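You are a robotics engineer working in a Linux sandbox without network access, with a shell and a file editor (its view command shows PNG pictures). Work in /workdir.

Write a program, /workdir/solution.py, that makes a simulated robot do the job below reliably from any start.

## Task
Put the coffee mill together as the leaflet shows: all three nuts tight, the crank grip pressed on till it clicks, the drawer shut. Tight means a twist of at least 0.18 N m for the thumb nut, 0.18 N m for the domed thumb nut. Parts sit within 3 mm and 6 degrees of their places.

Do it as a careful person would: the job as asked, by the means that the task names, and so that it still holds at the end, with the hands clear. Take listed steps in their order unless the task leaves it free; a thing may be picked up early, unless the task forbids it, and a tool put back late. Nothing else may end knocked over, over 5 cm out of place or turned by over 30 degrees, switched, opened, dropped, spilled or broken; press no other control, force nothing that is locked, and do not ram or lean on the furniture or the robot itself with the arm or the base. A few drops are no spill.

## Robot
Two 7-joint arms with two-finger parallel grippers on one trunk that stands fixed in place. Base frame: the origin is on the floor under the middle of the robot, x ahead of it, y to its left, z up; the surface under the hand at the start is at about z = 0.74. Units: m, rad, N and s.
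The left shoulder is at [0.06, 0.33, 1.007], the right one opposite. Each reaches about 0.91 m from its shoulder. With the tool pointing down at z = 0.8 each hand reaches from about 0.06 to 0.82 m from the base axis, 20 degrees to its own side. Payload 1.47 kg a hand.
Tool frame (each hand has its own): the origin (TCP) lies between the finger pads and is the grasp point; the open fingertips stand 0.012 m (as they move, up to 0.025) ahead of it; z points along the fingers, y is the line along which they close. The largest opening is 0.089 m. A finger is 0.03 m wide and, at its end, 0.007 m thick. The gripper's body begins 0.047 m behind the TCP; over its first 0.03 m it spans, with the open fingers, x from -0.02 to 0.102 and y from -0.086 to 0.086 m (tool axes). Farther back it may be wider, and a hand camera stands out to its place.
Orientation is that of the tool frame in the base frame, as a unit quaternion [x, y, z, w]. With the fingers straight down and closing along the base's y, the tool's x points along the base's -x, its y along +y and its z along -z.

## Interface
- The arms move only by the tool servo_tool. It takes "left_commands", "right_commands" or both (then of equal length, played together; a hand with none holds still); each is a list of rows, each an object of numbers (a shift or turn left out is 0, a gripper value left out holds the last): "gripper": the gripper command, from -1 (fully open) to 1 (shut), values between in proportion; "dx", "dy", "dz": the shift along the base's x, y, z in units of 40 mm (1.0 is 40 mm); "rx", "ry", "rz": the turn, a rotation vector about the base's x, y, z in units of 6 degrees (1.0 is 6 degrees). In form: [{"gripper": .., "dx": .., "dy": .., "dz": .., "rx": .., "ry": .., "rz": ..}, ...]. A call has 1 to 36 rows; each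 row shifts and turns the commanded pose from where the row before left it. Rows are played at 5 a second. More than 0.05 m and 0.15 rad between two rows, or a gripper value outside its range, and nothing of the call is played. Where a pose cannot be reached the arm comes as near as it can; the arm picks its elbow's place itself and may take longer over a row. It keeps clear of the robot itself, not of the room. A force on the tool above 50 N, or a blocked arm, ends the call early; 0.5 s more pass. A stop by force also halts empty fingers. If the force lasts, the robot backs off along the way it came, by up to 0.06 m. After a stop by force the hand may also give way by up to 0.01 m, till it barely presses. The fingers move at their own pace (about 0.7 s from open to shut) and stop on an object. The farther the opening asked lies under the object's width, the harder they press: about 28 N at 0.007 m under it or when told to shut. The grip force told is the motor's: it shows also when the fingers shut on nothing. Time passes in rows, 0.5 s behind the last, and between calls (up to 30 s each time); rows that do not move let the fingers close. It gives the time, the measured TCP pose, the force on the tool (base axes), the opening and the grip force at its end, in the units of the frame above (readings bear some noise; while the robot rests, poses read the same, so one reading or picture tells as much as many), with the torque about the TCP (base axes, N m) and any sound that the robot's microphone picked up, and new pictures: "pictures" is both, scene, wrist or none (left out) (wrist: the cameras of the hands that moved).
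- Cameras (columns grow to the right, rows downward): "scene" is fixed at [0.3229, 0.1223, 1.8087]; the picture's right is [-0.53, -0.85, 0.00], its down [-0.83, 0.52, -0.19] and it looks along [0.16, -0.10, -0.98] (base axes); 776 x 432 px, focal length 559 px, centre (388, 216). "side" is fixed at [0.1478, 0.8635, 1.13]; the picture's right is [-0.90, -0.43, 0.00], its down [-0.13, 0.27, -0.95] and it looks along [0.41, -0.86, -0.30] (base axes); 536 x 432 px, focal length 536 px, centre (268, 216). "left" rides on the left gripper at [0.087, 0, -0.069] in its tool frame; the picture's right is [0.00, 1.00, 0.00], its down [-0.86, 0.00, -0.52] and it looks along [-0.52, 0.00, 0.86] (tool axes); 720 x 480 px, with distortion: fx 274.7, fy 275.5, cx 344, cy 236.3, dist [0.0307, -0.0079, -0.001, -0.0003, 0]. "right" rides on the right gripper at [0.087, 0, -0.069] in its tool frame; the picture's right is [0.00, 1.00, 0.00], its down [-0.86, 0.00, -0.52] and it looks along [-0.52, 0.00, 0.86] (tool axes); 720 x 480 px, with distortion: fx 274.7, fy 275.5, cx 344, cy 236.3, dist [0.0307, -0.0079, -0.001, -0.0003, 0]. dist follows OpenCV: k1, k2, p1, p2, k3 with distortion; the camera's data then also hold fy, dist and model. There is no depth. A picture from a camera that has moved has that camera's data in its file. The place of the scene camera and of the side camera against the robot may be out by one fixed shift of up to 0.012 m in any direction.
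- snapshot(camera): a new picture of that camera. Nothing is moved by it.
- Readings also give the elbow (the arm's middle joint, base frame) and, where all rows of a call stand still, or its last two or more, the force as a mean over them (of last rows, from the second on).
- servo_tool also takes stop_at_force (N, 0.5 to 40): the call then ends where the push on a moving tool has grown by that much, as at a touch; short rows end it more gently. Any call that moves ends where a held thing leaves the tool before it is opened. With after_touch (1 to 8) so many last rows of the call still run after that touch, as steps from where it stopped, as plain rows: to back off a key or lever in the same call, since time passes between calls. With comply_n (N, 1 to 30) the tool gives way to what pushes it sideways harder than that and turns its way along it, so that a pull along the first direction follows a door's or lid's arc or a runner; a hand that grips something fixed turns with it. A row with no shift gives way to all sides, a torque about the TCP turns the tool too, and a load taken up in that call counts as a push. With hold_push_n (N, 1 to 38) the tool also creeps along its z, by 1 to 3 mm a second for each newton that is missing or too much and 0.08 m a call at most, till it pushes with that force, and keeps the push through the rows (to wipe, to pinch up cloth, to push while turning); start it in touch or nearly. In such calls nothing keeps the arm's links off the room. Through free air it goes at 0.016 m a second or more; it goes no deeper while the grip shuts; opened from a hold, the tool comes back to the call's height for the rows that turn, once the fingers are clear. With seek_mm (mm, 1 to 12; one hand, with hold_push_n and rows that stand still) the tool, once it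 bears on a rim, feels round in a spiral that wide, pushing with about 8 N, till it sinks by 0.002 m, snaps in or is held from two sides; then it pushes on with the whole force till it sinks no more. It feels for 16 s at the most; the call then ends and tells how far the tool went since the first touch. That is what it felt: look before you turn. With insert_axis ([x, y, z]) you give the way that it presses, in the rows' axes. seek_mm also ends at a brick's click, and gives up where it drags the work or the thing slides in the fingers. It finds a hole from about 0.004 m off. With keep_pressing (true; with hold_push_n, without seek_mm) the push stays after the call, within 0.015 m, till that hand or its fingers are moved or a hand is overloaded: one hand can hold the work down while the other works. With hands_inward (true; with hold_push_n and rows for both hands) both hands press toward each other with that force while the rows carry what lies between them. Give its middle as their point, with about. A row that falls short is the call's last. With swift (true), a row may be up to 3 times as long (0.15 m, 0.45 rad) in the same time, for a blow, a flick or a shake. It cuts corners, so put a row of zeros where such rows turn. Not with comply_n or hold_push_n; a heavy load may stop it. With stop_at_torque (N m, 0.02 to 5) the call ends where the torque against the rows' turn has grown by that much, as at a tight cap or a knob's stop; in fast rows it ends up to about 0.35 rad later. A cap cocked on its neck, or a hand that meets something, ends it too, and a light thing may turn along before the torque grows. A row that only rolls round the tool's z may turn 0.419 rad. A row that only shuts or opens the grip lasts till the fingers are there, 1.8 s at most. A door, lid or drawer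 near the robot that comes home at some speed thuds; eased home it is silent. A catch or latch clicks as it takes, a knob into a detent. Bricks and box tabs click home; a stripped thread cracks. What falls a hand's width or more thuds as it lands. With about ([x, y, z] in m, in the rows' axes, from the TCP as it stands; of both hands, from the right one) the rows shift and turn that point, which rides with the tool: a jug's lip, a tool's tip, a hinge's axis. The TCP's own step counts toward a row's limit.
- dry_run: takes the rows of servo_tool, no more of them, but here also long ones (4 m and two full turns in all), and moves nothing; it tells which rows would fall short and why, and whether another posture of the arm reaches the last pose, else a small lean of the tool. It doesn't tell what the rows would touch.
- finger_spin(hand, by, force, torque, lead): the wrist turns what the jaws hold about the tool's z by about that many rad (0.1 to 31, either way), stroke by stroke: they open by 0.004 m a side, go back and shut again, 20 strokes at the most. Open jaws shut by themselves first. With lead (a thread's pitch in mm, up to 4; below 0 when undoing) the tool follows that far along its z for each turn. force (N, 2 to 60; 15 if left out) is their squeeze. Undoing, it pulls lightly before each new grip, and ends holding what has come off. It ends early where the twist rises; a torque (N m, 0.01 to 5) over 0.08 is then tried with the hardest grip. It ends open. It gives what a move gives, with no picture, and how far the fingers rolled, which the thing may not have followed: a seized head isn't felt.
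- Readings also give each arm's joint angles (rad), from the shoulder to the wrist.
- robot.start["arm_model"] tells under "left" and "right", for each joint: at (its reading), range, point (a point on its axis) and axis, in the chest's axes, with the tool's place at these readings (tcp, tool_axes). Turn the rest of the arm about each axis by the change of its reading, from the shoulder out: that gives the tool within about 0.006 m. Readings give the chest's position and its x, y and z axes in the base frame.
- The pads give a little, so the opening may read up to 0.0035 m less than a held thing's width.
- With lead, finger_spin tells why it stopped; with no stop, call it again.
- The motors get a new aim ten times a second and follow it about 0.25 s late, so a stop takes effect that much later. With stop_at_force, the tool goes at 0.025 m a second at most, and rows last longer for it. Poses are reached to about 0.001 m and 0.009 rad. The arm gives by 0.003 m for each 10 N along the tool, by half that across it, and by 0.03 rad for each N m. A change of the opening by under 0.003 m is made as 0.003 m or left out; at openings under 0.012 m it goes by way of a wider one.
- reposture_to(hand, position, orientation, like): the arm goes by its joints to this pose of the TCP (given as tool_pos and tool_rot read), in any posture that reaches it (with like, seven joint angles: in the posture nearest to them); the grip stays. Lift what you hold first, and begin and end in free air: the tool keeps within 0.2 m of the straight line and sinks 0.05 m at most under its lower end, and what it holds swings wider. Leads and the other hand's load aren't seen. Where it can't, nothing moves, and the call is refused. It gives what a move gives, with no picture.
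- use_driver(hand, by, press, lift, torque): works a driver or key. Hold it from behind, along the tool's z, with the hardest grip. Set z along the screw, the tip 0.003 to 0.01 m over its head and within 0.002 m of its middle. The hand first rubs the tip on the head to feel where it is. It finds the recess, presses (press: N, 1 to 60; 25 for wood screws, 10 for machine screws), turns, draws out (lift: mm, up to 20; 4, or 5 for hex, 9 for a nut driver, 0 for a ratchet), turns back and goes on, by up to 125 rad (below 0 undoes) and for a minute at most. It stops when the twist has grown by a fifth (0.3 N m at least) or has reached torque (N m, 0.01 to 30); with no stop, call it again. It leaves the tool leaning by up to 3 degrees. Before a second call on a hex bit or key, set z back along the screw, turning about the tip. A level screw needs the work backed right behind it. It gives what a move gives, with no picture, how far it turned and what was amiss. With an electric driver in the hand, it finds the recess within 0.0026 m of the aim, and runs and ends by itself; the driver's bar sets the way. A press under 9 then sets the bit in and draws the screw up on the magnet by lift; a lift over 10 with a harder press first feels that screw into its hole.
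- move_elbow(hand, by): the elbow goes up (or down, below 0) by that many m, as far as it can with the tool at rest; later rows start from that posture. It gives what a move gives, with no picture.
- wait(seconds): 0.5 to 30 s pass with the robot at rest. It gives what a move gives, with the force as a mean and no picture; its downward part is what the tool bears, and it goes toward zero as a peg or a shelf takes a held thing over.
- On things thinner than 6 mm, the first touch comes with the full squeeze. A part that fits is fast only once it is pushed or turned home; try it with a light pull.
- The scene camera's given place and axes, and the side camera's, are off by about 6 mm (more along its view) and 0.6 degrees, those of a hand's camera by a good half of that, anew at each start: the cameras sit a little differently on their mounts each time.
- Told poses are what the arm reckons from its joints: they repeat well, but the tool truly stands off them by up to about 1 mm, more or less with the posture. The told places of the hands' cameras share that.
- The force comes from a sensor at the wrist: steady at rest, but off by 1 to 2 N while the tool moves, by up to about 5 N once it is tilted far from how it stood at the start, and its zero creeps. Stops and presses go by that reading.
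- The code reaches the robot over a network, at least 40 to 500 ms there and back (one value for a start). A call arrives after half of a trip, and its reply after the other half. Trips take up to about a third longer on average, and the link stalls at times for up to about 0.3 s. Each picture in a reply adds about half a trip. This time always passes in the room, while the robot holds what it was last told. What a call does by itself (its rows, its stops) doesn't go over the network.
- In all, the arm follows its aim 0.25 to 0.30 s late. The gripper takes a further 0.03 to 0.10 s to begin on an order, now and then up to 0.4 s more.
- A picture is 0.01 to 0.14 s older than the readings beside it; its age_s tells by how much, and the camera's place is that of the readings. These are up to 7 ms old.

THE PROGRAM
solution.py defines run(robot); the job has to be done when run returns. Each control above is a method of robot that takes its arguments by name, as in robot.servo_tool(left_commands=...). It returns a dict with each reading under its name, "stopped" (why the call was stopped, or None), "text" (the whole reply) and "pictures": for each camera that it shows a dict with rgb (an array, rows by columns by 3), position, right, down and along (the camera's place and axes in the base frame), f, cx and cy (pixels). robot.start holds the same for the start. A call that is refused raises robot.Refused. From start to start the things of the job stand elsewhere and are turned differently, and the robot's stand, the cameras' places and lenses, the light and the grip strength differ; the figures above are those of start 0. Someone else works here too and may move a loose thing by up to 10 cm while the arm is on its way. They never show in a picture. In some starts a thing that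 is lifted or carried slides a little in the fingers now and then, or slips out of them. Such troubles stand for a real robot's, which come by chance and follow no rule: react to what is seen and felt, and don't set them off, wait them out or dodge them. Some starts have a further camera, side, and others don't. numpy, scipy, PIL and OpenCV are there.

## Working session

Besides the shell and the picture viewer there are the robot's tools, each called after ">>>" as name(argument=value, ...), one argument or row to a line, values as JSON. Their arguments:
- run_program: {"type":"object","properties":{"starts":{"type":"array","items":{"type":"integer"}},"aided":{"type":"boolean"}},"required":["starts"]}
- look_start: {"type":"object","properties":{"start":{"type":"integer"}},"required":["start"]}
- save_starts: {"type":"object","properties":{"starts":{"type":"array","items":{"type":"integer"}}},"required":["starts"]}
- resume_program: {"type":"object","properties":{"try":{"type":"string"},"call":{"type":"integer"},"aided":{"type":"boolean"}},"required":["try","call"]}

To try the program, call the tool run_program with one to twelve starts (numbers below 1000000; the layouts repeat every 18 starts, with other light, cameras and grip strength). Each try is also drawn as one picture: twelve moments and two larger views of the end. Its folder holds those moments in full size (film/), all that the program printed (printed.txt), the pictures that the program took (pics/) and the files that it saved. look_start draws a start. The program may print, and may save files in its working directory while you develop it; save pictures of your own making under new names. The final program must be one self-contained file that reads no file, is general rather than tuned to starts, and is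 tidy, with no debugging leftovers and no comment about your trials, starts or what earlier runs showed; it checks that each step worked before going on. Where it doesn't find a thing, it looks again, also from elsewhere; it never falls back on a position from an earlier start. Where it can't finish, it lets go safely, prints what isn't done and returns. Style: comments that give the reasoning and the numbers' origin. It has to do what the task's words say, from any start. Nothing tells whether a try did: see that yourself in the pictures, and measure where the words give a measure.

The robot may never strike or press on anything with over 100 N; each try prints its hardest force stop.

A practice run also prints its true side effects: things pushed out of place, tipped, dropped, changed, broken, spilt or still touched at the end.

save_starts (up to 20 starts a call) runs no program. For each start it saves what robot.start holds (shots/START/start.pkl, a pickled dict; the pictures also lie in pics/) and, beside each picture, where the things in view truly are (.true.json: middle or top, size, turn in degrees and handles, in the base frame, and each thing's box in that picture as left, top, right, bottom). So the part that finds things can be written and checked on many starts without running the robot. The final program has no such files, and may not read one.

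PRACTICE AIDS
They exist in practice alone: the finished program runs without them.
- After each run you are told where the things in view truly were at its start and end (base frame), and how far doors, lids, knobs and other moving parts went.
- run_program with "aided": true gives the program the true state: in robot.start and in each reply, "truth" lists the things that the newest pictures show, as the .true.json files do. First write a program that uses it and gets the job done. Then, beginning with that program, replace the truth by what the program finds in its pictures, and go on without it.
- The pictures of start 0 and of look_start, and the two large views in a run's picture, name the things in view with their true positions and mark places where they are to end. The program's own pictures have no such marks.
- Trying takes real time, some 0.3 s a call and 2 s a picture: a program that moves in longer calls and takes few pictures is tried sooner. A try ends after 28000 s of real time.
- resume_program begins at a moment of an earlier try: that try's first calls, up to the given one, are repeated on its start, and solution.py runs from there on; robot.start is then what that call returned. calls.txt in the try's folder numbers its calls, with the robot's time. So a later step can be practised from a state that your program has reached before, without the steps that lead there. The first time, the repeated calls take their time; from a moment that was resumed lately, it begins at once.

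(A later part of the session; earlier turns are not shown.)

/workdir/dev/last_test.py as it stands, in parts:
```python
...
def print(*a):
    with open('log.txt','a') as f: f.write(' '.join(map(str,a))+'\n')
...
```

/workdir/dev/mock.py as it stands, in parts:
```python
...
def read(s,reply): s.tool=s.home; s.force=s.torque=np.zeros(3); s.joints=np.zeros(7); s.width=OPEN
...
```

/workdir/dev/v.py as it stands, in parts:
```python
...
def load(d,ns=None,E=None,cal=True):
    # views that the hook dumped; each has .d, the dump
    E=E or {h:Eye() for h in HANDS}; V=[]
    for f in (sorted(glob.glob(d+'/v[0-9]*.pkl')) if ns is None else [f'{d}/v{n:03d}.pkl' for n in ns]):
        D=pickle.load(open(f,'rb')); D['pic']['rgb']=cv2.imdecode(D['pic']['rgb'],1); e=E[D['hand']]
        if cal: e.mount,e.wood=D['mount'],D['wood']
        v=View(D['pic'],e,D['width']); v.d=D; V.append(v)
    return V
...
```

```bash
cd /workdir; cat dev/hook.py dev/trace.py dev/lg.sh dev/ed.py dev/probe.sh dev/v.py; ls dev
```

```text
# ---- dev hook
import pickle, time, os, traceback
np.set_printoptions(precision=4, suppress=True, linewidth=200)
_T0 = time.process_time()
_STATE = {'t': 0, 'n': 0, 'truth': {}, 'calls': 0, 'bench': None}
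def log(*a):
    with open('log.txt', 'a') as f: f.write(f"[{_STATE['calls']} {_STATE['t']:.0f}s] " + ' '.join(map(str, a)) + '\n')
_KIND = {'coffee mill body':'body','burr spindle':'spindle','ring burr':'ring','red hopper':'hopper','white bush':'bush','thrust washer':'washer','crank':'crank','grounds drawer':'drawer','thumb nut':'nut','domed thumb nut':'dome','crank grip':'grip','coffee mill leaflet':'leaflet'}
def _kind(t):
    if t['name'] == 'grey drying board': return 'big board' if max(t['size']) > 0.3 else 'small board'
    return _KIND.get(t['name'])
class _Spy:
    def __init__(s, r): s.r = r; s.start = r.start; s.Refused = r.Refused; _STATE['last'] = None
    def __getattr__(s, name):
        def call(**kw):
            _STATE['calls'] += 1
            o = getattr(s.r, name)(**kw)
            if 't' in o: _STATE['t'] = o['t']
            if name == 'snapshot':
                _STATE['last'] = o['pictures'][kw['camera']]; _STATE['truth'] = o.get('truth') or []
            odd = {k: v for k, v in o.items() if k not in ('text', 'pictures', 'truth', 't') and not k.startswith(('left_', 'right_', 'chest')) and 'joints allow' not in k and 'so far' not in k and v and 'asked' not in str(v)}
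            if odd: log('   !', name, str(odd)[:330])
            return o
        return call
_look = Arm.look
def _dump_look(arm):
    v = _look(arm); v.number = _STATE['n']; _STATE['n'] += 1; b = _STATE['bench']
    pic = dict(_STATE['last']); pic['rgb'] = cv2.imencode('.png', pic['rgb'])[1]
    pickle.dump(dict(pic=pic, hand=arm.name, width=arm.width, mount=arm.eye.mount, wood=arm.eye.wood, tool=arm.tool, joints=arm.joints, truth=_STATE['truth'], call=_STATE['calls'],
                     label=_STATE.get('label'), held=arm.part and arm.part.kind, grasp=arm.grasp, taken=arm.taken, things=[(t.kind, t.pose) for t in b.things]), open(f'v{v.number:03d}.pkl', 'wb'))
    return v
Arm.look = _dump_look
_init = Bench.__init__
def _init2(s, robot): _STATE['bench'] = s; _init(s, robot)
Bench.__init__ = _init2
def verr(thing):
    T = [t for t in _STATE['truth'] if _kind(t) == thing.kind]
    if not T: return f'{thing.middle} lean {lean(thing.pose)/DEG:.0f}'
    t = min(T, key=lambda t: norm(thing.middle - t['centre']))
    return f"err {np.round((thing.middle - t['centre']) * 1000, 1)} lean {lean(thing.pose)/DEG:.0f}/{t['tilt']}" + ('' if thing.shape.turned else f" yaw {wrap(heading(thing.pose)/DEG - t['yaw'], 360):.1f}")
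RESUME = None
def _wrap(cls, name, after=None, before=None):
    f = getattr(cls, name)
    def g(*a, **k):
        if before: before(*a, **k)
        try: r = f(*a, **k)
        except Trouble as e:
            if not hasattr(e, 'seen'): e.seen = 1; log('TROUBLE in', name, e)
            raise
        if after: after(r, *a, **k)
        return r
    setattr(cls, name, g)
def _label(name):
    def f(s, *a, **k): _STATE['label'] = (name, next((x.kind for x in a if isinstance(x, Thing)), None))
    return f
def _mm(v): return np.round(np.array(v) * 1000, 1)
def _desc(arm, t): return f"{arm.name[0]} t{np.degrees(norm(swing(t))):.0f} s{Posture(arm.shoulder,t).spin/DEG:.0f}"
_search = search
def search(thing, place, views, known, tries=4, hunches=()):
    r = _search(thing, place, views, known, tries, hunches)
    if tries > 4: log('  close', thing.kind, f'{r[0]:.2f}', verr(r[1]))
    return r
_fit_held = fit_held
def fit_held(part, taken, last, view):
    r = _fit_held(part, taken, last, view); d = difference(inverse(r[1]), inverse(taken)); _STATE['held'] = f'held {r[0]:.2f} {_mm(d[:3])} {np.round(d[3:]/DEG,1)}'
    return r
def _rel(a, b):
    T = [[t for t in _STATE['truth'] if _kind(t) == x.kind] for x in (a, b)]
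    if not all(T): return ''
    ta, tb = (min(t, key=lambda t: norm(x.middle - t['centre'])) for t, x in zip(T, (a, b)))
    return f"rel {_mm((a.middle - ta['centre']) - (b.middle - tb['centre']))}"
_wrap(Job, 'survey', lambda r, s: log('survey', ' | '.join(f'{t.kind} {_mm(t.middle).round()}' for t in s.things), 'cpu', round(time.process_time() - _T0)), _label('survey'))
_wrap(Job, 'locate', None, _label('locate'))
_wrap(Job, 'orient_mill', lambda r, s: log('  mill', _mm(s.mill.pose[:2, 3]), verr(s.mill)), _label('orient'))
_wrap(Job, 'choose', lambda c, s, part, g, here, there: log('  plan', part.kind, _desc(s.arms[c[0]], here.way(c)[0] @ g.frames[c[1]]), '>', _desc(s.arms[c[0]], there.way(c)[0] @ g.frames[c[1]]), f'{here.costs[c]:.0f}+{there.costs[c]:.0f}+{g.costs[c[1]]:.0f}'))
_wrap(Job, 'pick', lambda arm, s, *a: log('  picked w', _mm(arm.width), 'F', arm.force), _label('pick'))
_wrap(Job, 'put', lambda r, s, arm, pose, o: log('  put', _mm(pose[:3, 3]), f'lean {lean(pose)/DEG:.0f}', _STATE.get('held')), _label('put'))
_wrap(Job, 'sight', lambda r, s, arm, base: log('  sight', _STATE['held'], verr(arm.part), f"| base {_STATE['m'][base.kind]:.2f}", verr(base), _rel(arm.part, base)), _label('sight'))
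_wrap(Job, 'work_in', lambda r, s, arm, pose: log('  work_in', r, _mm(arm.part.pose[:3, 3] - pose[:3, 3]), 'F', arm.force))
_match = match
def match(thing, views, others):
    r = _match(thing, views, others); _STATE['match'] = (r, thing.pose); _STATE.setdefault('m', {})[thing.kind] = r; return r
def _seated(r, s, part, base, seat, slack=0):
    m, p = _STATE['match']; d = difference(p, raised(base.pose @ seat, slack))
    log('  seated', r, part.kind, f'{m:.2f}', _mm(d[:3]), np.round(d[3:] / DEG), f"| mill {_STATE['m']['body']:.2f}", verr(s.mill))
_wrap(Job, 'is_seated', _seated, _label('seated'))
_settle = Arm.settle
def _settle2(arm, goal):
    errs = []; mv = arm.move
    def m(*a, **k): errs.append(difference(goal, arm.tool)); return mv(*a, **k)
    arm.move = m
    try: _settle(arm, goal)
    finally: del arm.move
    errs.append(difference(goal, arm.tool))
    with open('settle.txt', 'a') as f: f.write(repr(np.round(np.array(errs) * 1000, 2).tolist()) + '\n')
Arm.settle = _settle2
_wrap(Job, 'screw', lambda r, s, *a: log('  screwed', len(_STATE['tz']), ''.join(x if isinstance(x, str) else f' {x}' for x in _STATE.pop('tz'))[-110:]))
_wrap(Job, 'follow_crank', lambda r, s, v: log('  crank at', round(wrap(heading(s.part('crank').pose) - heading(s.mill.pose)) / DEG, 1), verr(s.part('crank'))))
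_wrap(Job, 'swing_round', lambda r, s, *a: log('  stroke', round(r[1] / DEG)))
_wrap(Job, 'fork_crank', lambda r, s: log('  fork', _desc(s.right, s.right.tool), s.right.joints.round(2)))
for _n in ('line_up', 'mount', 'install', 'fetch', 'locate_mill', 'look_round', 'descend', 'press_grip', 'install_drawer', 'place_body', 'put_aside', 'back_off'): _wrap(Job, _n)
_send = Arm.send
def _send2(arm, steps, width=None, **o):
    before = arm.tool; r = _send(arm, steps, width, **o)
    if len(steps) == 1 and steps[0][5] == -2 * DEG: _STATE.setdefault('tz', []).append(round(arm.torque[2] * 100))
    elif 'stop_at_torque' in o: _STATE.setdefault('tz', []).append('S' if r else 's')
    elif 'seek_mm' in o or 'hold_push_n' in o or r:
        log('    .', ','.join(o), r, _mm(arm.tool[:3, 3] - before[:3, 3]), f'z {arm.tool[2,3]*1000:.1f} yaw {yaw(arm.tool)/DEG:.0f}', 'F', arm.force, 'Tz', arm.torque[2], f'w {arm.width*1000:.1f}')
    return r
Arm.send = _send2
_reaches = Arm.reaches
Arm.reaches = lambda arm, poses: _reaches(arm, poses)
def _save(job, k):
    th = lambda t: (t.kind, t.pose)
    pickle.dump(dict(k=k, things=[th(t) for t in job.things], riders=[th(t) for t in job.mill.riders], eyes=[a.eye.__dict__ for a in job.arms], bare=job.bare, top=job.top, near=job.near), open(f'state{k:02d}.pkl', 'wb'))
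def run(robot):
    job = Job(_Spy(robot)); first = 0; steps = job.steps()
    if RESUME:
        D = pickle.load(open(RESUME, 'rb')); first = D['k']; mk = lambda l: [Thing(k, job.shapes[k], p) for k, p in l]
        riders = mk(D['riders']); job.things = riders + mk(D['things']); job.mill = [t for t in job.things if t.kind == 'body'][0]; job.bare, job.top, job.near = D['bare'], D['top'], D.get('near', D['top'])
        for a, e in zip(job.arms, D['eyes']): a.eye.__dict__.update(e)
        job.views = [job.left.look()]; job.reserved = job.mill.pose
    if 'probe' in globals():
        for x in riders: job.note(x, True)
        return probe(job)
    for k, (name, *call) in enumerate(steps):
        if k < first:
            for x in call:
                if any(x is r for r in riders): job.note(x, True)
            continue
        if k: _save(job, k)
        log('STEP', k, name, 'cpu', round(time.process_time() - _T0))
        if k > globals().get('LAST', 99): break
        try: job.persist(*call)
        except Trouble as e: log('GAVE UP', e); print('gave up', name); break
        except Exception: log(traceback.format_exc()); raise
    else: print('done')
    try: job.persist(job.finish)
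    except Trouble as e: log('not clear', e)
    log('END cpu', round(time.process_time() - _T0))
d=/workdir/runs/$1; grep -v "${2:-\.  False\|\. stop_at_torque False\|since the fir}" $d/log.txt | sed 's/lean 0\/0//g; s/  */ /g' | cut -c1-${W:-190}
def _f(f): return '/workdir/' + (f if '/' in f else f'src/{f}.py')
def sub(f, a, b, n=1):
    f=_f(f); s=open(f).read(); assert s.count(a)>=1, (f,a); assert n==0 or s.count(a)==n, (f,a,s.count(a)); open(f,'w').write(s.replace(a,b))
def between(f, a, b, new):
    """replace from the start of a up to the start of b (None: the end)"""
    f=_f(f); s=open(f).read(); i=s.index(a); j=s.index(b,i+1) if b else len(s); open(f,'w').write(s[:i]+new+s[j:])
cd /workdir; sh dev/mk.sh; echo "RESUME='/workdir/runs/$1/state$2.pkl'" >> solution.py; cat dev/probe.py >> solution.py
import sys,glob,pickle,time,os
sys.path.insert(0,'/workdir/dev')
from data import *
for f in sorted(glob.glob('/workdir/src/[a-z]_*.py')): exec(compile(open(f).read(),f,'exec'))
KIND={'coffee mill body':'body','burr spindle':'spindle','ring burr':'ring','red hopper':'hopper','white bush':'bush','thrust washer':'washer','crank':'crank','grounds drawer':'drawer','thumb nut':'nut','domed thumb nut':'dome','crank grip':'grip','coffee mill leaflet':'leaflet'}
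def kind_of(t):
    if t['name']=='grey drying board': return 'big board' if max(t['size'])>0.3 else 'small board'
    return KIND.get(t['name'])
def eyes_of(s,cal=True):
    E={}
    for h in HANDS:
        E[h]=Eye(); f=fixof(s,h)
        if cal and f is not None: E[h].mount=shift(f[:3])@turn(f[3:])
    return E
def loadview(f,E):
    pic,tr,last=pickle.load(open(f,'rb'))
    h=min(HANDS,key=lambda h:norm(np.array(last[h+'_tool_pos'])-pic['position']))
    v=View(pic,E[h],last[h+'_gripper_width']); v.hand=h; v.truth=tr; v.last=last; v.name=os.path.basename(f)[:-4]; return v
def survey(s,E): return [loadview(f'{folder(s)}/s{k}_{h}.pkl',E) for k in (0,1,3,4) for h in HANDS]
def setwood(E,V):
    for h in HANDS:
        px=np.vstack([v.light[~v.outside&~v.fingers][::7] for v in V if v.eye is E[h]])
        m=(px[:,0]>1.3*px[:,1])&(px[:,1]>1.4*px[:,2])&(px[:,0]<3*px[:,1])
        E[h].wood=np.median(px[m],0).astype(np.float32)
def draw(v,things,c=None,half=None,out=400,others=(),gam=0.42):
    c=v.project(things[0].middle) if c is None else c
    half=half or max(14,things[0].shape.radius*1.15*v.focal[0]/carry(inverse(v.pose),things[0].middle)[2])
    sc=out/(2*half); M=np.array([[sc,0,out/2-sc*c[0]],[0,sc,out/2-sc*c[1]]])
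    im=cv2.warpAffine(((v.light/v.eye.wood*[0.5,0.3,0.13]*1.2).clip(0,1)**gam*255).astype(np.uint8)[:,:,::-1].copy(),M,(out,out),flags=cv2.INTER_CUBIC)
    for t in things:
        p,n=visible_edges(v,t,[o for o in (*things,*others) if o is not t],2)
        for q in v.project(p)@M[:,:2].T+M[:,2]: cv2.circle(im,(int(q[0]*16),int(q[1]*16)),10,(0,255,0),-1,cv2.LINE_AA,4)
    return im
def stack(ims,cols):
    H=max(i.shape[0] for i in ims);W=max(i.shape[1] for i in ims)
    ims=[cv2.copyMakeBorder(i,0,H-i.shape[0]+2,0,W-i.shape[1]+2,0) for i in ims]
    while len(ims)%cols: ims.append(ims[0]*0)
    return np.vstack([np.hstack(ims[i:i+cols]) for i in range(0,len(ims),cols)])
def truepose(t,shape):
    k=kind_of(t); R=turn(Z,t['yaw']*DEG)
    if k=='leaflet': return shift(t['centre'][:2],TABLE)@R@shift(0,-0.0965,0)
    if 'board' in k:
        if (t['size'][0]>t['size'][1]): R=R@turn(Z,90*DEG)
        return shift(t['centre'][:2],TABLE)@R
    return shift(t['centre'])@R@shift(-shape.middle)
def shapes():
    src=open('/workdir/src/b_shapes.py').read(); f='/tmp/shapes.pkl'
    if os.path.exists(f):
        a,b=pickle.load(open(f,'rb'))
        if a==src:
            S={}
            for k,d in b.items(): S[k]=Shape.__new__(Shape); S[k].__dict__=d
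            return S
    S=make_shapes(); pickle.dump((src,{k:s.__dict__ for k,s in S.items()}),open(f,'wb')); return S
S=shapes()
def closeups(s,E,t):
    n=t['name'].replace(' ','_'); fs=sorted(glob.glob(f"{folder(s)}/c_{n}_*_[01].pkl"))
    fs=[f for f in fs if os.path.basename(f)[len(n)+3:].split('_')[0].lstrip('-').isdigit() and abs(int(os.path.basename(f)[len(n)+3:].split('_')[0])-t['centre'][1]*1000)<2]
    return [loadview(f,E) for f in fs]
def true_thing(t,V):
    # the truth gives no direction of tilt: try some
    k=kind_of(t); sh=S[k]; th=Thing(k,sh,truepose(t,sh))
    if t['tilt']>1 and 'board' not in k:
        best=None
        for a in np.arange(0,360,15 if t['tilt']<170 else 360)*DEG:
            R=turn([math.cos(a),math.sin(a),0],t['tilt']*DEG); R=R@turn(Z,t['yaw']*DEG); R=R@turn(Z,wrap(t['yaw']*DEG-heading(R)))
            c=th.at(shift(t['centre'])@R@shift(-sh.middle)); sc=[]
            for v in V:
                p,n=visible_edges(v,c)
                if len(p)>8: sc.append(edge_offsets(v,p,n,1.5)[1].mean())
            if sc and (best is None or np.mean(sc)>best[0]): best=(np.mean(sc),c)
        th=best[1]
    return th
def perr(k,a,b):
    sh=S[k]; d=norm(carry(a,sh.middle)-carry(b,sh.middle))*1000
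    if sh.turned:
        c=a[:3,2]@b[:3,2]; c=abs(c) if k in('ring','washer','bush') else c
        return d,math.acos(min(1,c))/DEG
    return d,min(norm(difference(a@turn(Z,q),b)[3:])/DEG for q in ((0,np.pi) if k in('hopper','small board') else (0,)))
def edge_offsets(v,p,n,spread):
    o,c=edges_across(v,p,n,int(2.5*spread)+1); m=c*np.exp(-0.5*(o/spread)**2); b=np.arange(len(p)),m.argmax(1); return o[b],m[b]
def level(th,z):
    p=th.pose; th.pose=shift(p[0,3],p[1,3],z)@turn(Z,heading(p))
def rundir(n):
    return sorted(glob.glob(f'/workdir/runs/{n}*'))[-1]
def load(d,ns=None,E=None,cal=True):
    # views that the hook dumped; each has .d, the dump
    E=E or {h:Eye() for h in HANDS}; V=[]
    for f in (sorted(glob.glob(d+'/v[0-9]*.pkl')) if ns is None else [f'{d}/v{n:03d}.pkl' for n in ns]):
        D=pickle.load(open(f,'rb')); D['pic']['rgb']=cv2.imdecode(D['pic']['rgb'],1); e=E[D['hand']]
        if cal: e.mount,e.wood=D['mount'],D['wood']
        v=View(D['pic'],e,D['width']); v.d=D; V.append(v)
    return V
def labels(d):
    return [pickle.load(open(f,'rb'))['label'] for f in sorted(glob.glob(d+'/v[0-9]*.pkl'))]
def raw(v): return v.d['pic']['rgb'][:,:,::-1]
def tr_of(d): return pickle.load(open(d+'/truth.pkl','rb'))
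def terr(th,T):
    c=[t for t in T if kind_of(t)==th.kind]
    if not c: return None,None
    t=min(c,key=lambda t:norm(th.middle-t['centre']))
    if th.kind=='leaflet': return t,(norm(th.pose[:2,3]-truepose(t,th.shape)[:2,3])*1000,wrap(heading(th.pose)/DEG-t['yaw'],360))
    d=norm((th.middle-t['centre'])*(1,1,'board' not in th.kind))*1000
    if th.shape.turned:
        l=lean(th.pose)/DEG; l=min(l,180-l) if th.kind in('ring','washer','bush') else l
        return t,(d,l-t['tilt'])
    return t,(d,wrap(heading(th.pose)/DEG-t['yaw'],90 if 'board' in th.kind else 180 if th.kind=='hopper' else 360))
RUN26=sorted(glob.glob('/workdir/runs/026_*'),key=lambda d:int(d.split('start')[1]))
ba.py
ba2.py
ba3.py
cal_ref.pkl
cam.py
collect.py
data.py
dims.py
e1.py
e2.py
ed.py
fing.py
fing2.py
held.py
held2.py
hook.py
last_test.py
lay.py
lg.sh
lib0.py
lib1.py
m0.py
m1.py
mk.sh
mock.py
mont.py
par.sh
poses.pkl
probe.py
probe.sh
rect.py
sheet.py
t1.py
t2.py
trace.py
truth.py
tune.py
v.py
```

```bash
cd /workdir; W=170 sh dev/lg.sh 031_start48 | tail -90
```

```text
[259 758s] sight held 0.28 [ 0. 0.5 -0.1] [-0.1 0.2 -0.3] err [ 0.5 -1. -3.7] lean 1/1 | base 0.51 err [-1.1 -0.4 -0.1] yaw -0.1 rel [ 1.7 -0.6 -3.6]
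[262 762s] sight held 0.27 [ 0.2 0.2 -0. ] [-0. 0.5 -0.2] err [ 0.1 -1.6 -2.6] lean 0/1 | base 0.58 err [-1.2 -0.5 0. ] yaw -0.1 rel [ 1.2 -1.1 -2.6]
[264 767s] . stop_at_force True [ 0.3 -0.2 -18.8] z 853.7 yaw 143 F [ 0.7 -0.2 -1.2] Tz -0.03 w 9.2
[264 767s] work_in True [ 0.5 -0.9 -2.9] F [ 0.7 -0.2 -1.2]
[270 784s] seated True spindle 0.33 [ 0.4 0.2 -2.3] [-0. 0. 0.] | mill 0.46 err [-0.7 -1.5 0.1] yaw -0.2
[270 784s] STEP 3 fit the ring cpu 334
[277 801s] close ring 0.63 err [-0.3 -1.6 -1.7] 
[278 801s] plan ring l t30 s-99 > l t30 s-45 1+3+2
[286 817s] picked w 50.4 F [-0.6 0.2 -1.8]
[289 823s] sight held 0.63 [-1. 0.1 2.1] [-0. 0.2 0.1] err [ 0.1 -1.4 -1.1] | base 0.41 err [ 0.2 -2.6 0. ] yaw -0.3 rel [-0.1 1.1 -1.1]
[295 835s] sight held 0.58 [-1.6 0.2 2.7] [-0.1 0.1 0.2] err [-0.1 -0.5 -1.6] | base 0.36 err [-0.1 -2.2 -0.2] yaw -0.3 rel [ 0.1 1.7 -1.4]
[300 841s] . stop_at_force True [ 0.1 0.5 -9.4] z 861.9 yaw 113 F [-1.1 0.5 -1. ] Tz -0.05 w 50.4
[301 846s] . seek_mm,hold_push_n,insert_axis True [ 0. 0.3 -9.6] z 852.3 yaw 113 F [-0.2 -0.2 -0.9] Tz -0.05 w 50.4
[302 847s] work_in True [-0.7 -0.1 -0.1] F [-0.4 0. -1.9]
[309 861s] seated True ring 0.55 [-0.8 0.2 -1.5] [-1. -0. -0.] | mill 0.42 err [ 0.2 -1.2 -0.1] yaw -0.2
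[309 861s] STEP 4 fit the hopper cpu 338
[317 884s] close hopper 0.49 err [-0.3 -0.7 -0.6] yaw -179.7
[318 884s] plan hopper r t15 s87 > r t15 s-15 1+1+0
[328 912s] picked w 22.0 F [ 0.2 -0.5 -2.9]
[331 920s] sight held 0.43 [ 0.5 -0.1 -0.5] [ 0.3 0.1 -0.2] err [ 0.6 -0.1 0.2] lean 1/1 yaw 0.3 | base 0.32 err [-0.7 -0.1 -0.1] yaw -0.4 rel [ 1.3 -0. 0.3]
[337 927s] sight held 0.43 [ 0.3 -0.1 -0.5] [ 0.3 -0.1 -0.2] err [-0.3 -0.7 0.4] lean 0/1 yaw 0.2 | base 0.49 err [-0.5 -0.2 -0.1] yaw -0.1 rel [ 0.2 -0.5 0.4]
[340 939s] . stop_at_force True [ 0.3 -0.2 -68.7] z 882.0 yaw -153 F [ 0.1 -0.6 -1.6] Tz 0.02 w 22.0
[340 939s] work_in True [ 0.5 -0.5 -0.5] F [ 0.1 -0.6 -1.6]
[347 957s] seated True hopper 0.48 [ 0.7 1.5 -1.1] [-1. -1. -0.] | mill 0.40 err [-0.4 -1.5 0.1] yaw -0.1
[347 957s] STEP 5 screw a thumb nut on cpu 347
[356 978s] close nut 0.54 err [ 0.5 -0.7 -1. ] 
[357 978s] plan nut l t0 s-17 > l t0 s-56 2+1+0
[367 1004s] picked w 24.8 F [-0.5 0.1 -0.9]
[370 1010s] sight held 0.40 [-0.2 0.2 0.4] [ 0.2 0.3 -0. ] err [-0.1 -1.7 -0.5] | base 0.56 err [ 0.2 -1.8 -0.1] yaw -0.0 rel [-0.2 0.1 -0.4]
[376 1018s] sight held 0.40 [-0.1 0.2 0.3] [ 0.2 0.2 -0. ] err [-0.4 -1.4 -0.9] lean 0/1 | base 0.45 err [-0.5 -0.8 -0.5] yaw 0.0 rel [ 0.1 -0.6 -0.4]
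[381 1025s] . stop_at_force True [ 0.7 -0.7 -12.1] z 864.4 yaw 94 F [-0.7 -0.1 -0.4] Tz 0.0 w 24.4
[381 1025s] work_in True [0. 0.4 0.2] F [-0.7 -0.1 -0.4]
[388 1039s] seated True nut 0.44 [-1. -0.6 -0.8] [ 1. 1. -0.] | mill 0.36 err [ 0.5 -0.1 -0.3] yaw 0.0
[388 1039s] stroke 70
[473 1209s] screwed 45 ssssssssssssssssssssssssssssssS 20 18 15 16 11 9 4 8 14 18 24 22 27 30
[479 1221s] seated True nut 0.46 [-0.7 -0.9 -0.9] [-0. 1. 0.] | mill 0.36 err [ 0.3 0. -0.2] yaw 0.5
[479 1221s] STEP 6 screw a thumb nut on cpu 354
[487 1240s] close nut 0.55 err [ 0.2 -1.2 -1. ] lean 90/90
[488 1240s] plan nut l t45 s8 > l t45 s75 2+3+2
[498 1264s] picked w 24.0 F [ 0.1 -0.1 -1.1]
[501 1271s] sight held 0.30 [ 0.2 -0.3 -0.3] [0. 0.4 0.4] err [ 0.4 0.9 -0.2] lean 1/0 | base 0.39 err [ 0.5 -0.6 -0.3] yaw 0.3 rel [-0. 1.5 0.1]
[504 1274s] sight held 0.24 [ 0. -0. -0.2] [ 0.1 0. -0.3] err [ 1. 0.2 -0.3] lean 0/1 | base 0.43 err [ 0.6 -0.9 -0.3] yaw 0.3 rel [ 0.4 1.1 -0. ]
[506 1278s] . stop_at_force True [ 0.8 0.1 -9.1] z 859.1 yaw -118 F [-0.8 0.2 -0.7] Tz 0.05 w 24.0
[507 1283s] . seek_mm,hold_push_n,insert_axis True [ 0. 1.1 -4.1] z 855.0 yaw -117 F [-0.8 -0.1 0. ] Tz 0.05 w 24.0
[508 1284s] . stop_at_force True [0. 0. 0.] z 855.0 yaw -117 F [-0.7 -0.2 -0.3] Tz 0.03 w 24.0
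[508 1284s] work_in True [ 0.5 1.1 -0.1] F [-0.7 -0.2 -0.3]
[515 1296s] seated True nut 0.46 [ 0.7 0.3 -0.5] [ 1. -2. 0.] | mill 0.35 err [-0.3 -1.7 -0.1] yaw 0.6
[515 1296s] stroke 75
[582 1449s] screwed 31 ssssssssssssssssssssssssssssS 25 26
[588 1462s] seated True nut 0.42 [ 1. 1. -0.8] [ 2. -3. 0.] | mill 0.34 err [-0.3 -1.5 -0.1] yaw -0.3
[588 1462s] STEP 7 fit the bush cpu 362
[595 1480s] close bush 0.52 err [ 0.6 -0.7 -0.8] 
[596 1480s] plan bush l t0 s1 > l t0 s-6 1+1+3
[606 1497s] picked w 18.0 F [-0.5 -0.1 -0.8]
[609 1503s] sight held 0.33 [-0.1 0.1 -0.2] [-0.1 -0.3 -0. ] err [-0.5 -1.1 -0.3] | base 0.42 err [ 0.5 -0.7 0.2] yaw -0.2 rel [-1. -0.4 -0.5]
[613 1507s] sight held 0.36 [-0.1 0.1 -0.2] [-0.1 -0.2 -0. ] err [-0.2 -1.1 -0.1] lean 0/1 | base 0.41 err [ 0.6 -0.4 0.4] yaw -0.3 rel [-0.8 -0.6 -0.5]
[618 1517s] work_in True [-0.5 0.8 -0.3] F [-0.3 -0.3 -0.6]
[624 1531s] seated True bush 0.41 [-0.2 0.2 -0.8] [-1. -1. -0.] | mill 0.35 err [ 0.2 -0.4 0. ] yaw -0.4
[624 1531s] STEP 8 fit the washer cpu 365
[628 1540s] ! servo_tool {'left hand out of reach, approached as far as the arm can': 'row 12 (row 12: joint 1 at its end (1 is at the shoulder); short by 0.002 m and 0.0
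[628 1540s] TROUBLE in look_round the left arm can't reach there
[631 1549s] ! servo_tool {'left hand out of reach, approached as far as the arm can': 'row 13 (row 13: joint 1 at its end (1 is at the shoulder); short by 0.003 m and 0.0
[631 1549s] TROUBLE in look_round the left arm can't reach there
[632 1550s] ! servo_tool {'left hand out of reach, approached as far as the arm can': 'row 1 (row 1: joint 1 at its end (1 is at the shoulder); short by 0.01 m and 0.0 ra
[632 1550s] TROUBLE in locate the left arm can't reach there
[634 1552s] ! servo_tool {'left hand out of reach, approached as far as the arm can': 'row 1 (row 1: joint 1 at its end (1 is at the shoulder); short by 0.012 m and 0.0 r
[634 1552s] TROUBLE in back_off the left arm can't reach there
[636 1554s] ! servo_tool {'left hand out of reach, approached as far as the arm can': 'row 1 (row 1: joint 1 at its end (1 is at the shoulder); short by 0.012 m and 0.0 r
[636 1554s] TROUBLE in back_off the left arm can't reach there
[638 1556s] ! servo_tool {'left hand out of reach, approached as far as the arm can': 'row 1 (row 1: joint 1 at its end (1 is at the shoulder); short by 0.015 m and 0.0 r
[638 1556s] TROUBLE in back_off the left arm can't reach there
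[640 1558s] ! servo_tool {'left hand out of reach, approached as far as the arm can': 'row 1 (row 1: joint 1 at its end (1 is at the shoulder); short by 0.016 m and 0.0 r
[640 1558s] TROUBLE in back_off the left arm can't reach there
[642 1560s] ! servo_tool {'left hand out of reach, approached as far as the arm can': 'row 1 (row 1: joint 1 at its end (1 is at the shoulder); short by 0.015 m and 0.0 r
[642 1560s] TROUBLE in back_off the left arm can't reach there
[642 1560s] GAVE UP it went wrong six times
[644 1562s] ! servo_tool {'left hand out of reach, approached as far as the arm can': 'row 1 (row 1: joint 1 at its end (1 is at the shoulder); short by 0.014 m and 0.0 r
[644 1562s] TROUBLE in back_off the left arm can't reach there
[646 1564s] ! servo_tool {'left hand out of reach, approached as far as the arm can': 'row 1 (row 1: joint 1 at its end (1 is at the shoulder); short by 0.013 m and 0.0 r
[646 1564s] TROUBLE in back_off the left arm can't reach there
[648 1566s] ! servo_tool {'left hand out of reach, approached as far as the arm can': 'row 1 (row 1: joint 1 at its end (1 is at the shoulder); short by 0.013 m and 0.0 r
[648 1566s] TROUBLE in back_off the left arm can't reach there
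[650 1568s] ! servo_tool {'left hand out of reach, approached as far as the arm can': 'row 1 (row 1: joint 1 at its end (1 is at the shoulder); short by 0.01 m and 0.0 ra
[650 1568s] TROUBLE in back_off the left arm can't reach there
[652 1570s] ! servo_tool {'left hand out of reach, approached as far as the arm can': 'row 1 (row 1: joint 1 at its end (1 is at the shoulder); short by 0.018 m and 0.0 r
[652 1570s] TROUBLE in back_off the left arm can't reach there
[654 1572s] ! servo_tool {'left hand out of reach, approached as far as the arm can': 'row 1 (row 1: joint 1 at its end (1 is at the shoulder); short by 0.016 m and 0.0 r
[654 1572s] TROUBLE in back_off the left arm can't reach there
[654 1572s] not clear it went wrong six times
[654 1572s] END cpu 369
```

```bash
cd /workdir; W=170 sh dev/lg.sh 031_start48 | head -70; W=400 sh dev/lg.sh 031_start48 | grep "out of reach" | head -4; python - <<'E'
exec(open('dev/v.py').read())
d='runs/031_start48'
fs=sorted(glob.glob(d+'/v[0-9]*.pkl'))
for f in fs[-14:]:
    D=pickle.load(open(f,'rb')); print(f[-8:],D['call'],D['hand'],D['label'],np.round(D['joints'],2),np.round(D['tool'][:3,3],3))
E
```

```text
[0 0s] STEP 0 find the parts cpu 5
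[34 100s] close spindle 0.26 err [ 1.1 0.3 -0.4] lean 101/101
[41 137s] close spindle 0.28 err [0.5 0.4 0.7] lean 98/101
[47 156s] close grip 0.42 err [ 0.2 -0.9 -0.4] 
[54 172s] close dome 0.41 err [-0.4 -0.8 -0.1] 
[54 172s] survey body [591. 101. 791.] | hopper [ 595. -272. 772.] | leaflet [854. 29. 871.] | big board [ 564. -184. 748.] | small board [568. 340. 744.] | drawer [663. 
[54 172s] STEP 1 stand the body ready cpu 154
[60 194s] mill [590.7 100.5] err [-0.3 -1.5 -0. ] yaw 179.9
[61 194s] plan body l t0 s35 > l t0 s-37 0+0+1
[68 203s] picked w 46.8 F [-0.1 0.1 -9. ]
[75 213s] . stop_at_force True [ -0.5 -1. -26.7] z 841.2 yaw 117 F [-0.1 0.1 -7.9] Tz -0.01 w 46.8
[77 217s] put [562. 124. 740.] lean 0 held 0.41 [ 0.8 -0.5 0.2] [0.3 0.2 0.7]
[82 228s] mill [561.1 124.5] err [ 0.1 -0.6 0.1] yaw -0.1
[83 228s] plan body l t0 s46 > l t0 s-128 0+1+1
[94 248s] picked w 46.8 F [-0.2 -0.3 -9. ]
[99 263s] . stop_at_force True [ 0.3 -1.6 -27.7] z 841.1 yaw 26 F [-0.6 0.5 -7.6] Tz 0.03 w 46.8
[101 266s] put [562. 124. 740.] lean 0 held 0.50 [ 0.1 0.6 -0.2] [-0.1 -0.1 -0.2]
[106 279s] mill [562.6 123.8] err [-0.4 -1.2 0.1] yaw -0.1
[106 279s] STEP 2 fit the spindle cpu 242
[116 305s] close spindle 0.34 err [-0.2 -0.1 -0.7] lean 102/101
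[119 328s] plan spindle l t58 s-36 > l t45 s70 3+2+4
[121 332s] TROUBLE in pick the spindle is no longer where it was
[134 364s] seated False spindle 0.06 [ 3.4 -4.3 -1.9] [-7. -2. 0.] | mill 0.41 err [ 0.4 -1.4 -0.3] yaw -0.4
[142 380s] close spindle 0.33 err [ 0.7 -1. -1.8] lean 102/101
[143 380s] plan spindle l t58 s-36 > l t45 s71 5+2+6
[145 417s] TROUBLE in pick the spindle is no longer where it was
[158 449s] seated False spindle 0.05 [ 4.2 -3.3 -1. ] [-3. -3. 0.] | mill 0.39 err [ 0.1 -1.7 -0.2] yaw -0.2
[165 463s] close spindle 0.36 err [-0.7 -1.4 -2. ] lean 102/101
[166 463s] plan spindle l t58 s-35 > l t45 s-72 5+2+6
[169 501s] TROUBLE in pick the spindle is no longer where it was
[183 532s] seated False spindle 0.05 [ 5.7 1. -0.7] [ 1. -2. -0.] | mill 0.47 err [ 0.4 -1.9 0.1] yaw -0.3
[191 549s] close spindle 0.35 err [-0.3 -1.5 -1.9] lean 102/101
[192 549s] plan spindle l t58 s-35 > l t45 s-67 4+2+4
[195 582s] TROUBLE in pick the spindle is no longer where it was
[208 611s] seated False spindle 0.06 [ 5.9 -0.4 -1.5] [-1. -4. 0.] | mill 0.44 err [ 0.3 -1.8 0.1] yaw -0.3
[218 633s] close spindle 0.37 err [-0. -0.6 -0.7] lean 102/101
[221 653s] plan spindle l t58 s-35 > l t45 s-73 3+2+6
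[223 657s] TROUBLE in pick the spindle is no longer where it was
[236 687s] seated False spindle 0.04 [ 3.1 -1.9 3.5] [-3. 0. 0.] | mill 0.41 err [ 0.2 -1.7 -0.1] yaw -0.2
[243 704s] close spindle 0.33 err [ 0.5 -1.1 -1.9] lean 102/101
[244 704s] plan spindle l t31 s149 > l t75 s-15 3+4+8
[256 751s] picked w 9.2 F [-0.2 0. -2.2]
[259 758s] sight held 0.28 [ 0. 0.5 -0.1] [-0.1 0.2 -0.3] err [ 0.5 -1. -3.7] lean 1/1 | base 0.51 err [-1.1 -0.4 -0.1] yaw -0.1 rel [ 1.7 -0.6 -3.6]
[262 762s] sight held 0.27 [ 0.2 0.2 -0. ] [-0. 0.5 -0.2] err [ 0.1 -1.6 -2.6] lean 0/1 | base 0.58 err [-1.2 -0.5 0. ] yaw -0.1 rel [ 1.2 -1.1 -2.6]
[264 767s] . stop_at_force True [ 0.3 -0.2 -18.8] z 853.7 yaw 143 F [ 0.7 -0.2 -1.2] Tz -0.03 w 9.2
[264 767s] work_in True [ 0.5 -0.9 -2.9] F [ 0.7 -0.2 -1.2]
[270 784s] seated True spindle 0.33 [ 0.4 0.2 -2.3] [-0. 0. 0.] | mill 0.46 err [-0.7 -1.5 0.1] yaw -0.2
[270 784s] STEP 3 fit the ring cpu 334
[277 801s] close ring 0.63 err [-0.3 -1.6 -1.7] 
[278 801s] plan ring l t30 s-99 > l t30 s-45 1+3+2
[286 817s] picked w 50.4 F [-0.6 0.2 -1.8]
[289 823s] sight held 0.63 [-1. 0.1 2.1] [-0. 0.2 0.1] err [ 0.1 -1.4 -1.1] | base 0.41 err [ 0.2 -2.6 0. ] yaw -0.3 rel [-0.1 1.1 -1.1]
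[295 835s] sight held 0.58 [-1.6 0.2 2.7] [-0.1 0.1 0.2] err [-0.1 -0.5 -1.6] | base 0.36 err [-0.1 -2.2 -0.2] yaw -0.3 rel [ 0.1 1.7 -1.4]
[300 841s] . stop_at_force True [ 0.1 0.5 -9.4] z 861.9 yaw 113 F [-1.1 0.5 -1. ] Tz -0.05 w 50.4
[301 846s] . seek_mm,hold_push_n,insert_axis True [ 0. 0.3 -9.6] z 852.3 yaw 113 F [-0.2 -0.2 -0.9] Tz -0.05 w 50.4
[302 847s] work_in True [-0.7 -0.1 -0.1] F [-0.4 0. -1.9]
[309 861s] seated True ring 0.55 [-0.8 0.2 -1.5] [-1. -0. -0.] | mill 0.42 err [ 0.2 -1.2 -0.1] yaw -0.2
[309 861s] STEP 4 fit the hopper cpu 338
[317 884s] close hopper 0.49 err [-0.3 -0.7 -0.6] yaw -179.7
[318 884s] plan hopper r t15 s87 > r t15 s-15 1+1+0
[328 912s] picked w 22.0 F [ 0.2 -0.5 -2.9]
[331 920s] sight held 0.43 [ 0.5 -0.1 -0.5] [ 0.3 0.1 -0.2] err [ 0.6 -0.1 0.2] lean 1/1 yaw 0.3 | base 0.32 err [-0.7 -0.1 -0.1] yaw -0.4 rel [ 1.3 -0. 0.3]
[337 927s] sight held 0.43 [ 0.3 -0.1 -0.5] [ 0.3 -0.1 -0.2] err [-0.3 -0.7 0.4] lean 0/1 yaw 0.2 | base 0.49 err [-0.5 -0.2 -0.1] yaw -0.1 rel [ 0.2 -0.5 0.4]
[340 939s] . stop_at_force True [ 0.3 -0.2 -68.7] z 882.0 yaw -153 F [ 0.1 -0.6 -1.6] Tz 0.02 w 22.0
[340 939s] work_in True [ 0.5 -0.5 -0.5] F [ 0.1 -0.6 -1.6]
[347 957s] seated True hopper 0.48 [ 0.7 1.5 -1.1] [-1. -1. -0.] | mill 0.40 err [-0.4 -1.5 0.1] yaw -0.1
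[347 957s] STEP 5 screw a thumb nut on cpu 347
[356 978s] close nut 0.54 err [ 0.5 -0.7 -1. ] 
[357 978s] plan nut l t0 s-17 > l t0 s-56 2+1+0
[367 1004s] picked w 24.8 F [-0.5 0.1 -0.9]
[628 1540s] ! servo_tool {'left hand out of reach, approached as far as the arm can': 'row 12 (row 12: joint 1 at its end (1 is at the shoulder); short by 0.002 m and 0.07 rad)'}
[631 1549s] ! servo_tool {'left hand out of reach, approached as far as the arm can': 'row 13 (row 13: joint 1 at its end (1 is at the shoulder); short by 0.003 m and 0.087 rad)'}
[632 1550s] ! servo_tool {'left hand out of reach, approached as far as the arm can': 'row 1 (row 1: joint 1 at its end (1 is at the shoulder); short by 0.01 m and 0.0 rad)'}
[634 1552s] ! servo_tool {'left hand out of reach, approached as far as the arm can': 'row 1 (row 1: joint 1 at its end (1 is at the shoulder); short by 0.012 m and 0.0 rad)'}
v119.pkl 512 left ('seated', 'nut') [ 2.44 -0.73 -2.14  1.55 -0.13  1.31  1.31] [0.6   0.216 0.92 ]
v120.pkl 515 left ('seated', 'nut') [ 2.55 -0.77 -1.84  1.65 -0.92  1.51 -0.7 ] [0.586 0.188 0.924]
v121.pkl 585 left ('seated', 'nut') [ 2.38 -0.8  -2.02  1.55 -0.24  1.32  1.38] [0.599 0.215 0.921]
v122.pkl 588 left ('seated', 'nut') [ 2.53 -0.86 -1.75  1.64 -1.01  1.58 -0.66] [0.586 0.186 0.924]
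v123.pkl 590 left ('locate', 'bush') [ 1.67 -0.95 -1.58  2.25 -1.3   1.29 -1.09] [0.509 0.415 0.835]
v124.pkl 592 left ('locate', 'bush') [ 2.15 -0.94 -2.04  1.57 -0.63  1.62  0.51] [0.531 0.423 0.833]
v125.pkl 595 left ('locate', 'bush') [ 1.43 -0.55 -1.84  2.37 -0.09  0.58  1.7 ] [0.499 0.437 0.831]
v126.pkl 599 left ('pick', 'bush') [ 1.79 -0.67 -1.95  2.22 -0.86  0.86  0.62] [0.51  0.418 0.791]
v127.pkl 609 left ('sight', 'body') [ 2.48 -0.61 -1.8   1.71 -0.61  1.32  0.3 ] [0.558 0.123 0.971]
v128.pkl 613 left ('sight', 'body') [ 2.47 -0.62 -1.8   1.74 -0.63  1.29  0.3 ] [0.559 0.125 0.96 ]
v129.pkl 622 left ('seated', 'bush') [ 2.9  -0.74 -1.89  1.56 -1.04  1.73 -0.75] [0.553 0.103 0.958]
v130.pkl 624 left ('seated', 'bush') [ 2.45 -0.65 -2.02  1.63 -0.1   1.28  1.44] [0.57  0.144 0.958]
v131.pkl 627 left ('locate', 'washer') [ 3.02 -1.12 -2.08  1.31 -0.46  1.09  1.81] [ 0.582 -0.075  0.839]
v132.pkl 630 left ('locate', 'washer') [ 2.93 -1.52 -1.55  1.24 -1.09  1.38  2.04] [ 0.583 -0.076  0.838]
```

```bash
cd /workdir; python - <<'E'
import pickle
s=pickle.load(open('/workdir/shots/0/start.pkl','rb'))
print(s['arm_model']['left'])
E
```

```text
{'at': [1.457, -0.32114, -0.87965, 2.04971, -0.25464, 1.30952, -2.47086], 'range': [[-3.05433, 3.05433], [-2.02458, 2.05949], [-3.05433, 3.05433], [-0.05236, 3.15905], [-3.05433, 3.05433], [-1.65806, 3.10669], [-3.05433, 3.05433]], 'point': [[0.06, 0.33, 0.0], [0.06, 0.33, 0.0], [0.0495, 0.4219, 0.278], [0.0933, 0.3949, 0.2886], [0.3799, 0.1926, 0.2724], [0.3799, 0.1926, 0.2724], [0.4394, 0.1454, 0.1754]], 'axis': [[0.0, 0.0, -1.0], [0.9935, 0.1136, 0.0], [0.0359, -0.3137, -0.9489], [0.5502, 0.7988, -0.2433], [-0.7569, 0.6002, 0.2587], [0.6213, 0.7836, 0.0], [0.0003, -0.0003, 1.0]], 'slides': [False, False, False, False, False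, False, False], 'tcp': [0.4393, 0.1455, 0.0256], 'tool_axes': [[-1.0, -0.0003, 0.0003], [-0.0003, 1.0, 0.0003], [-0.0003, 0.0003, -1.0]]}
```

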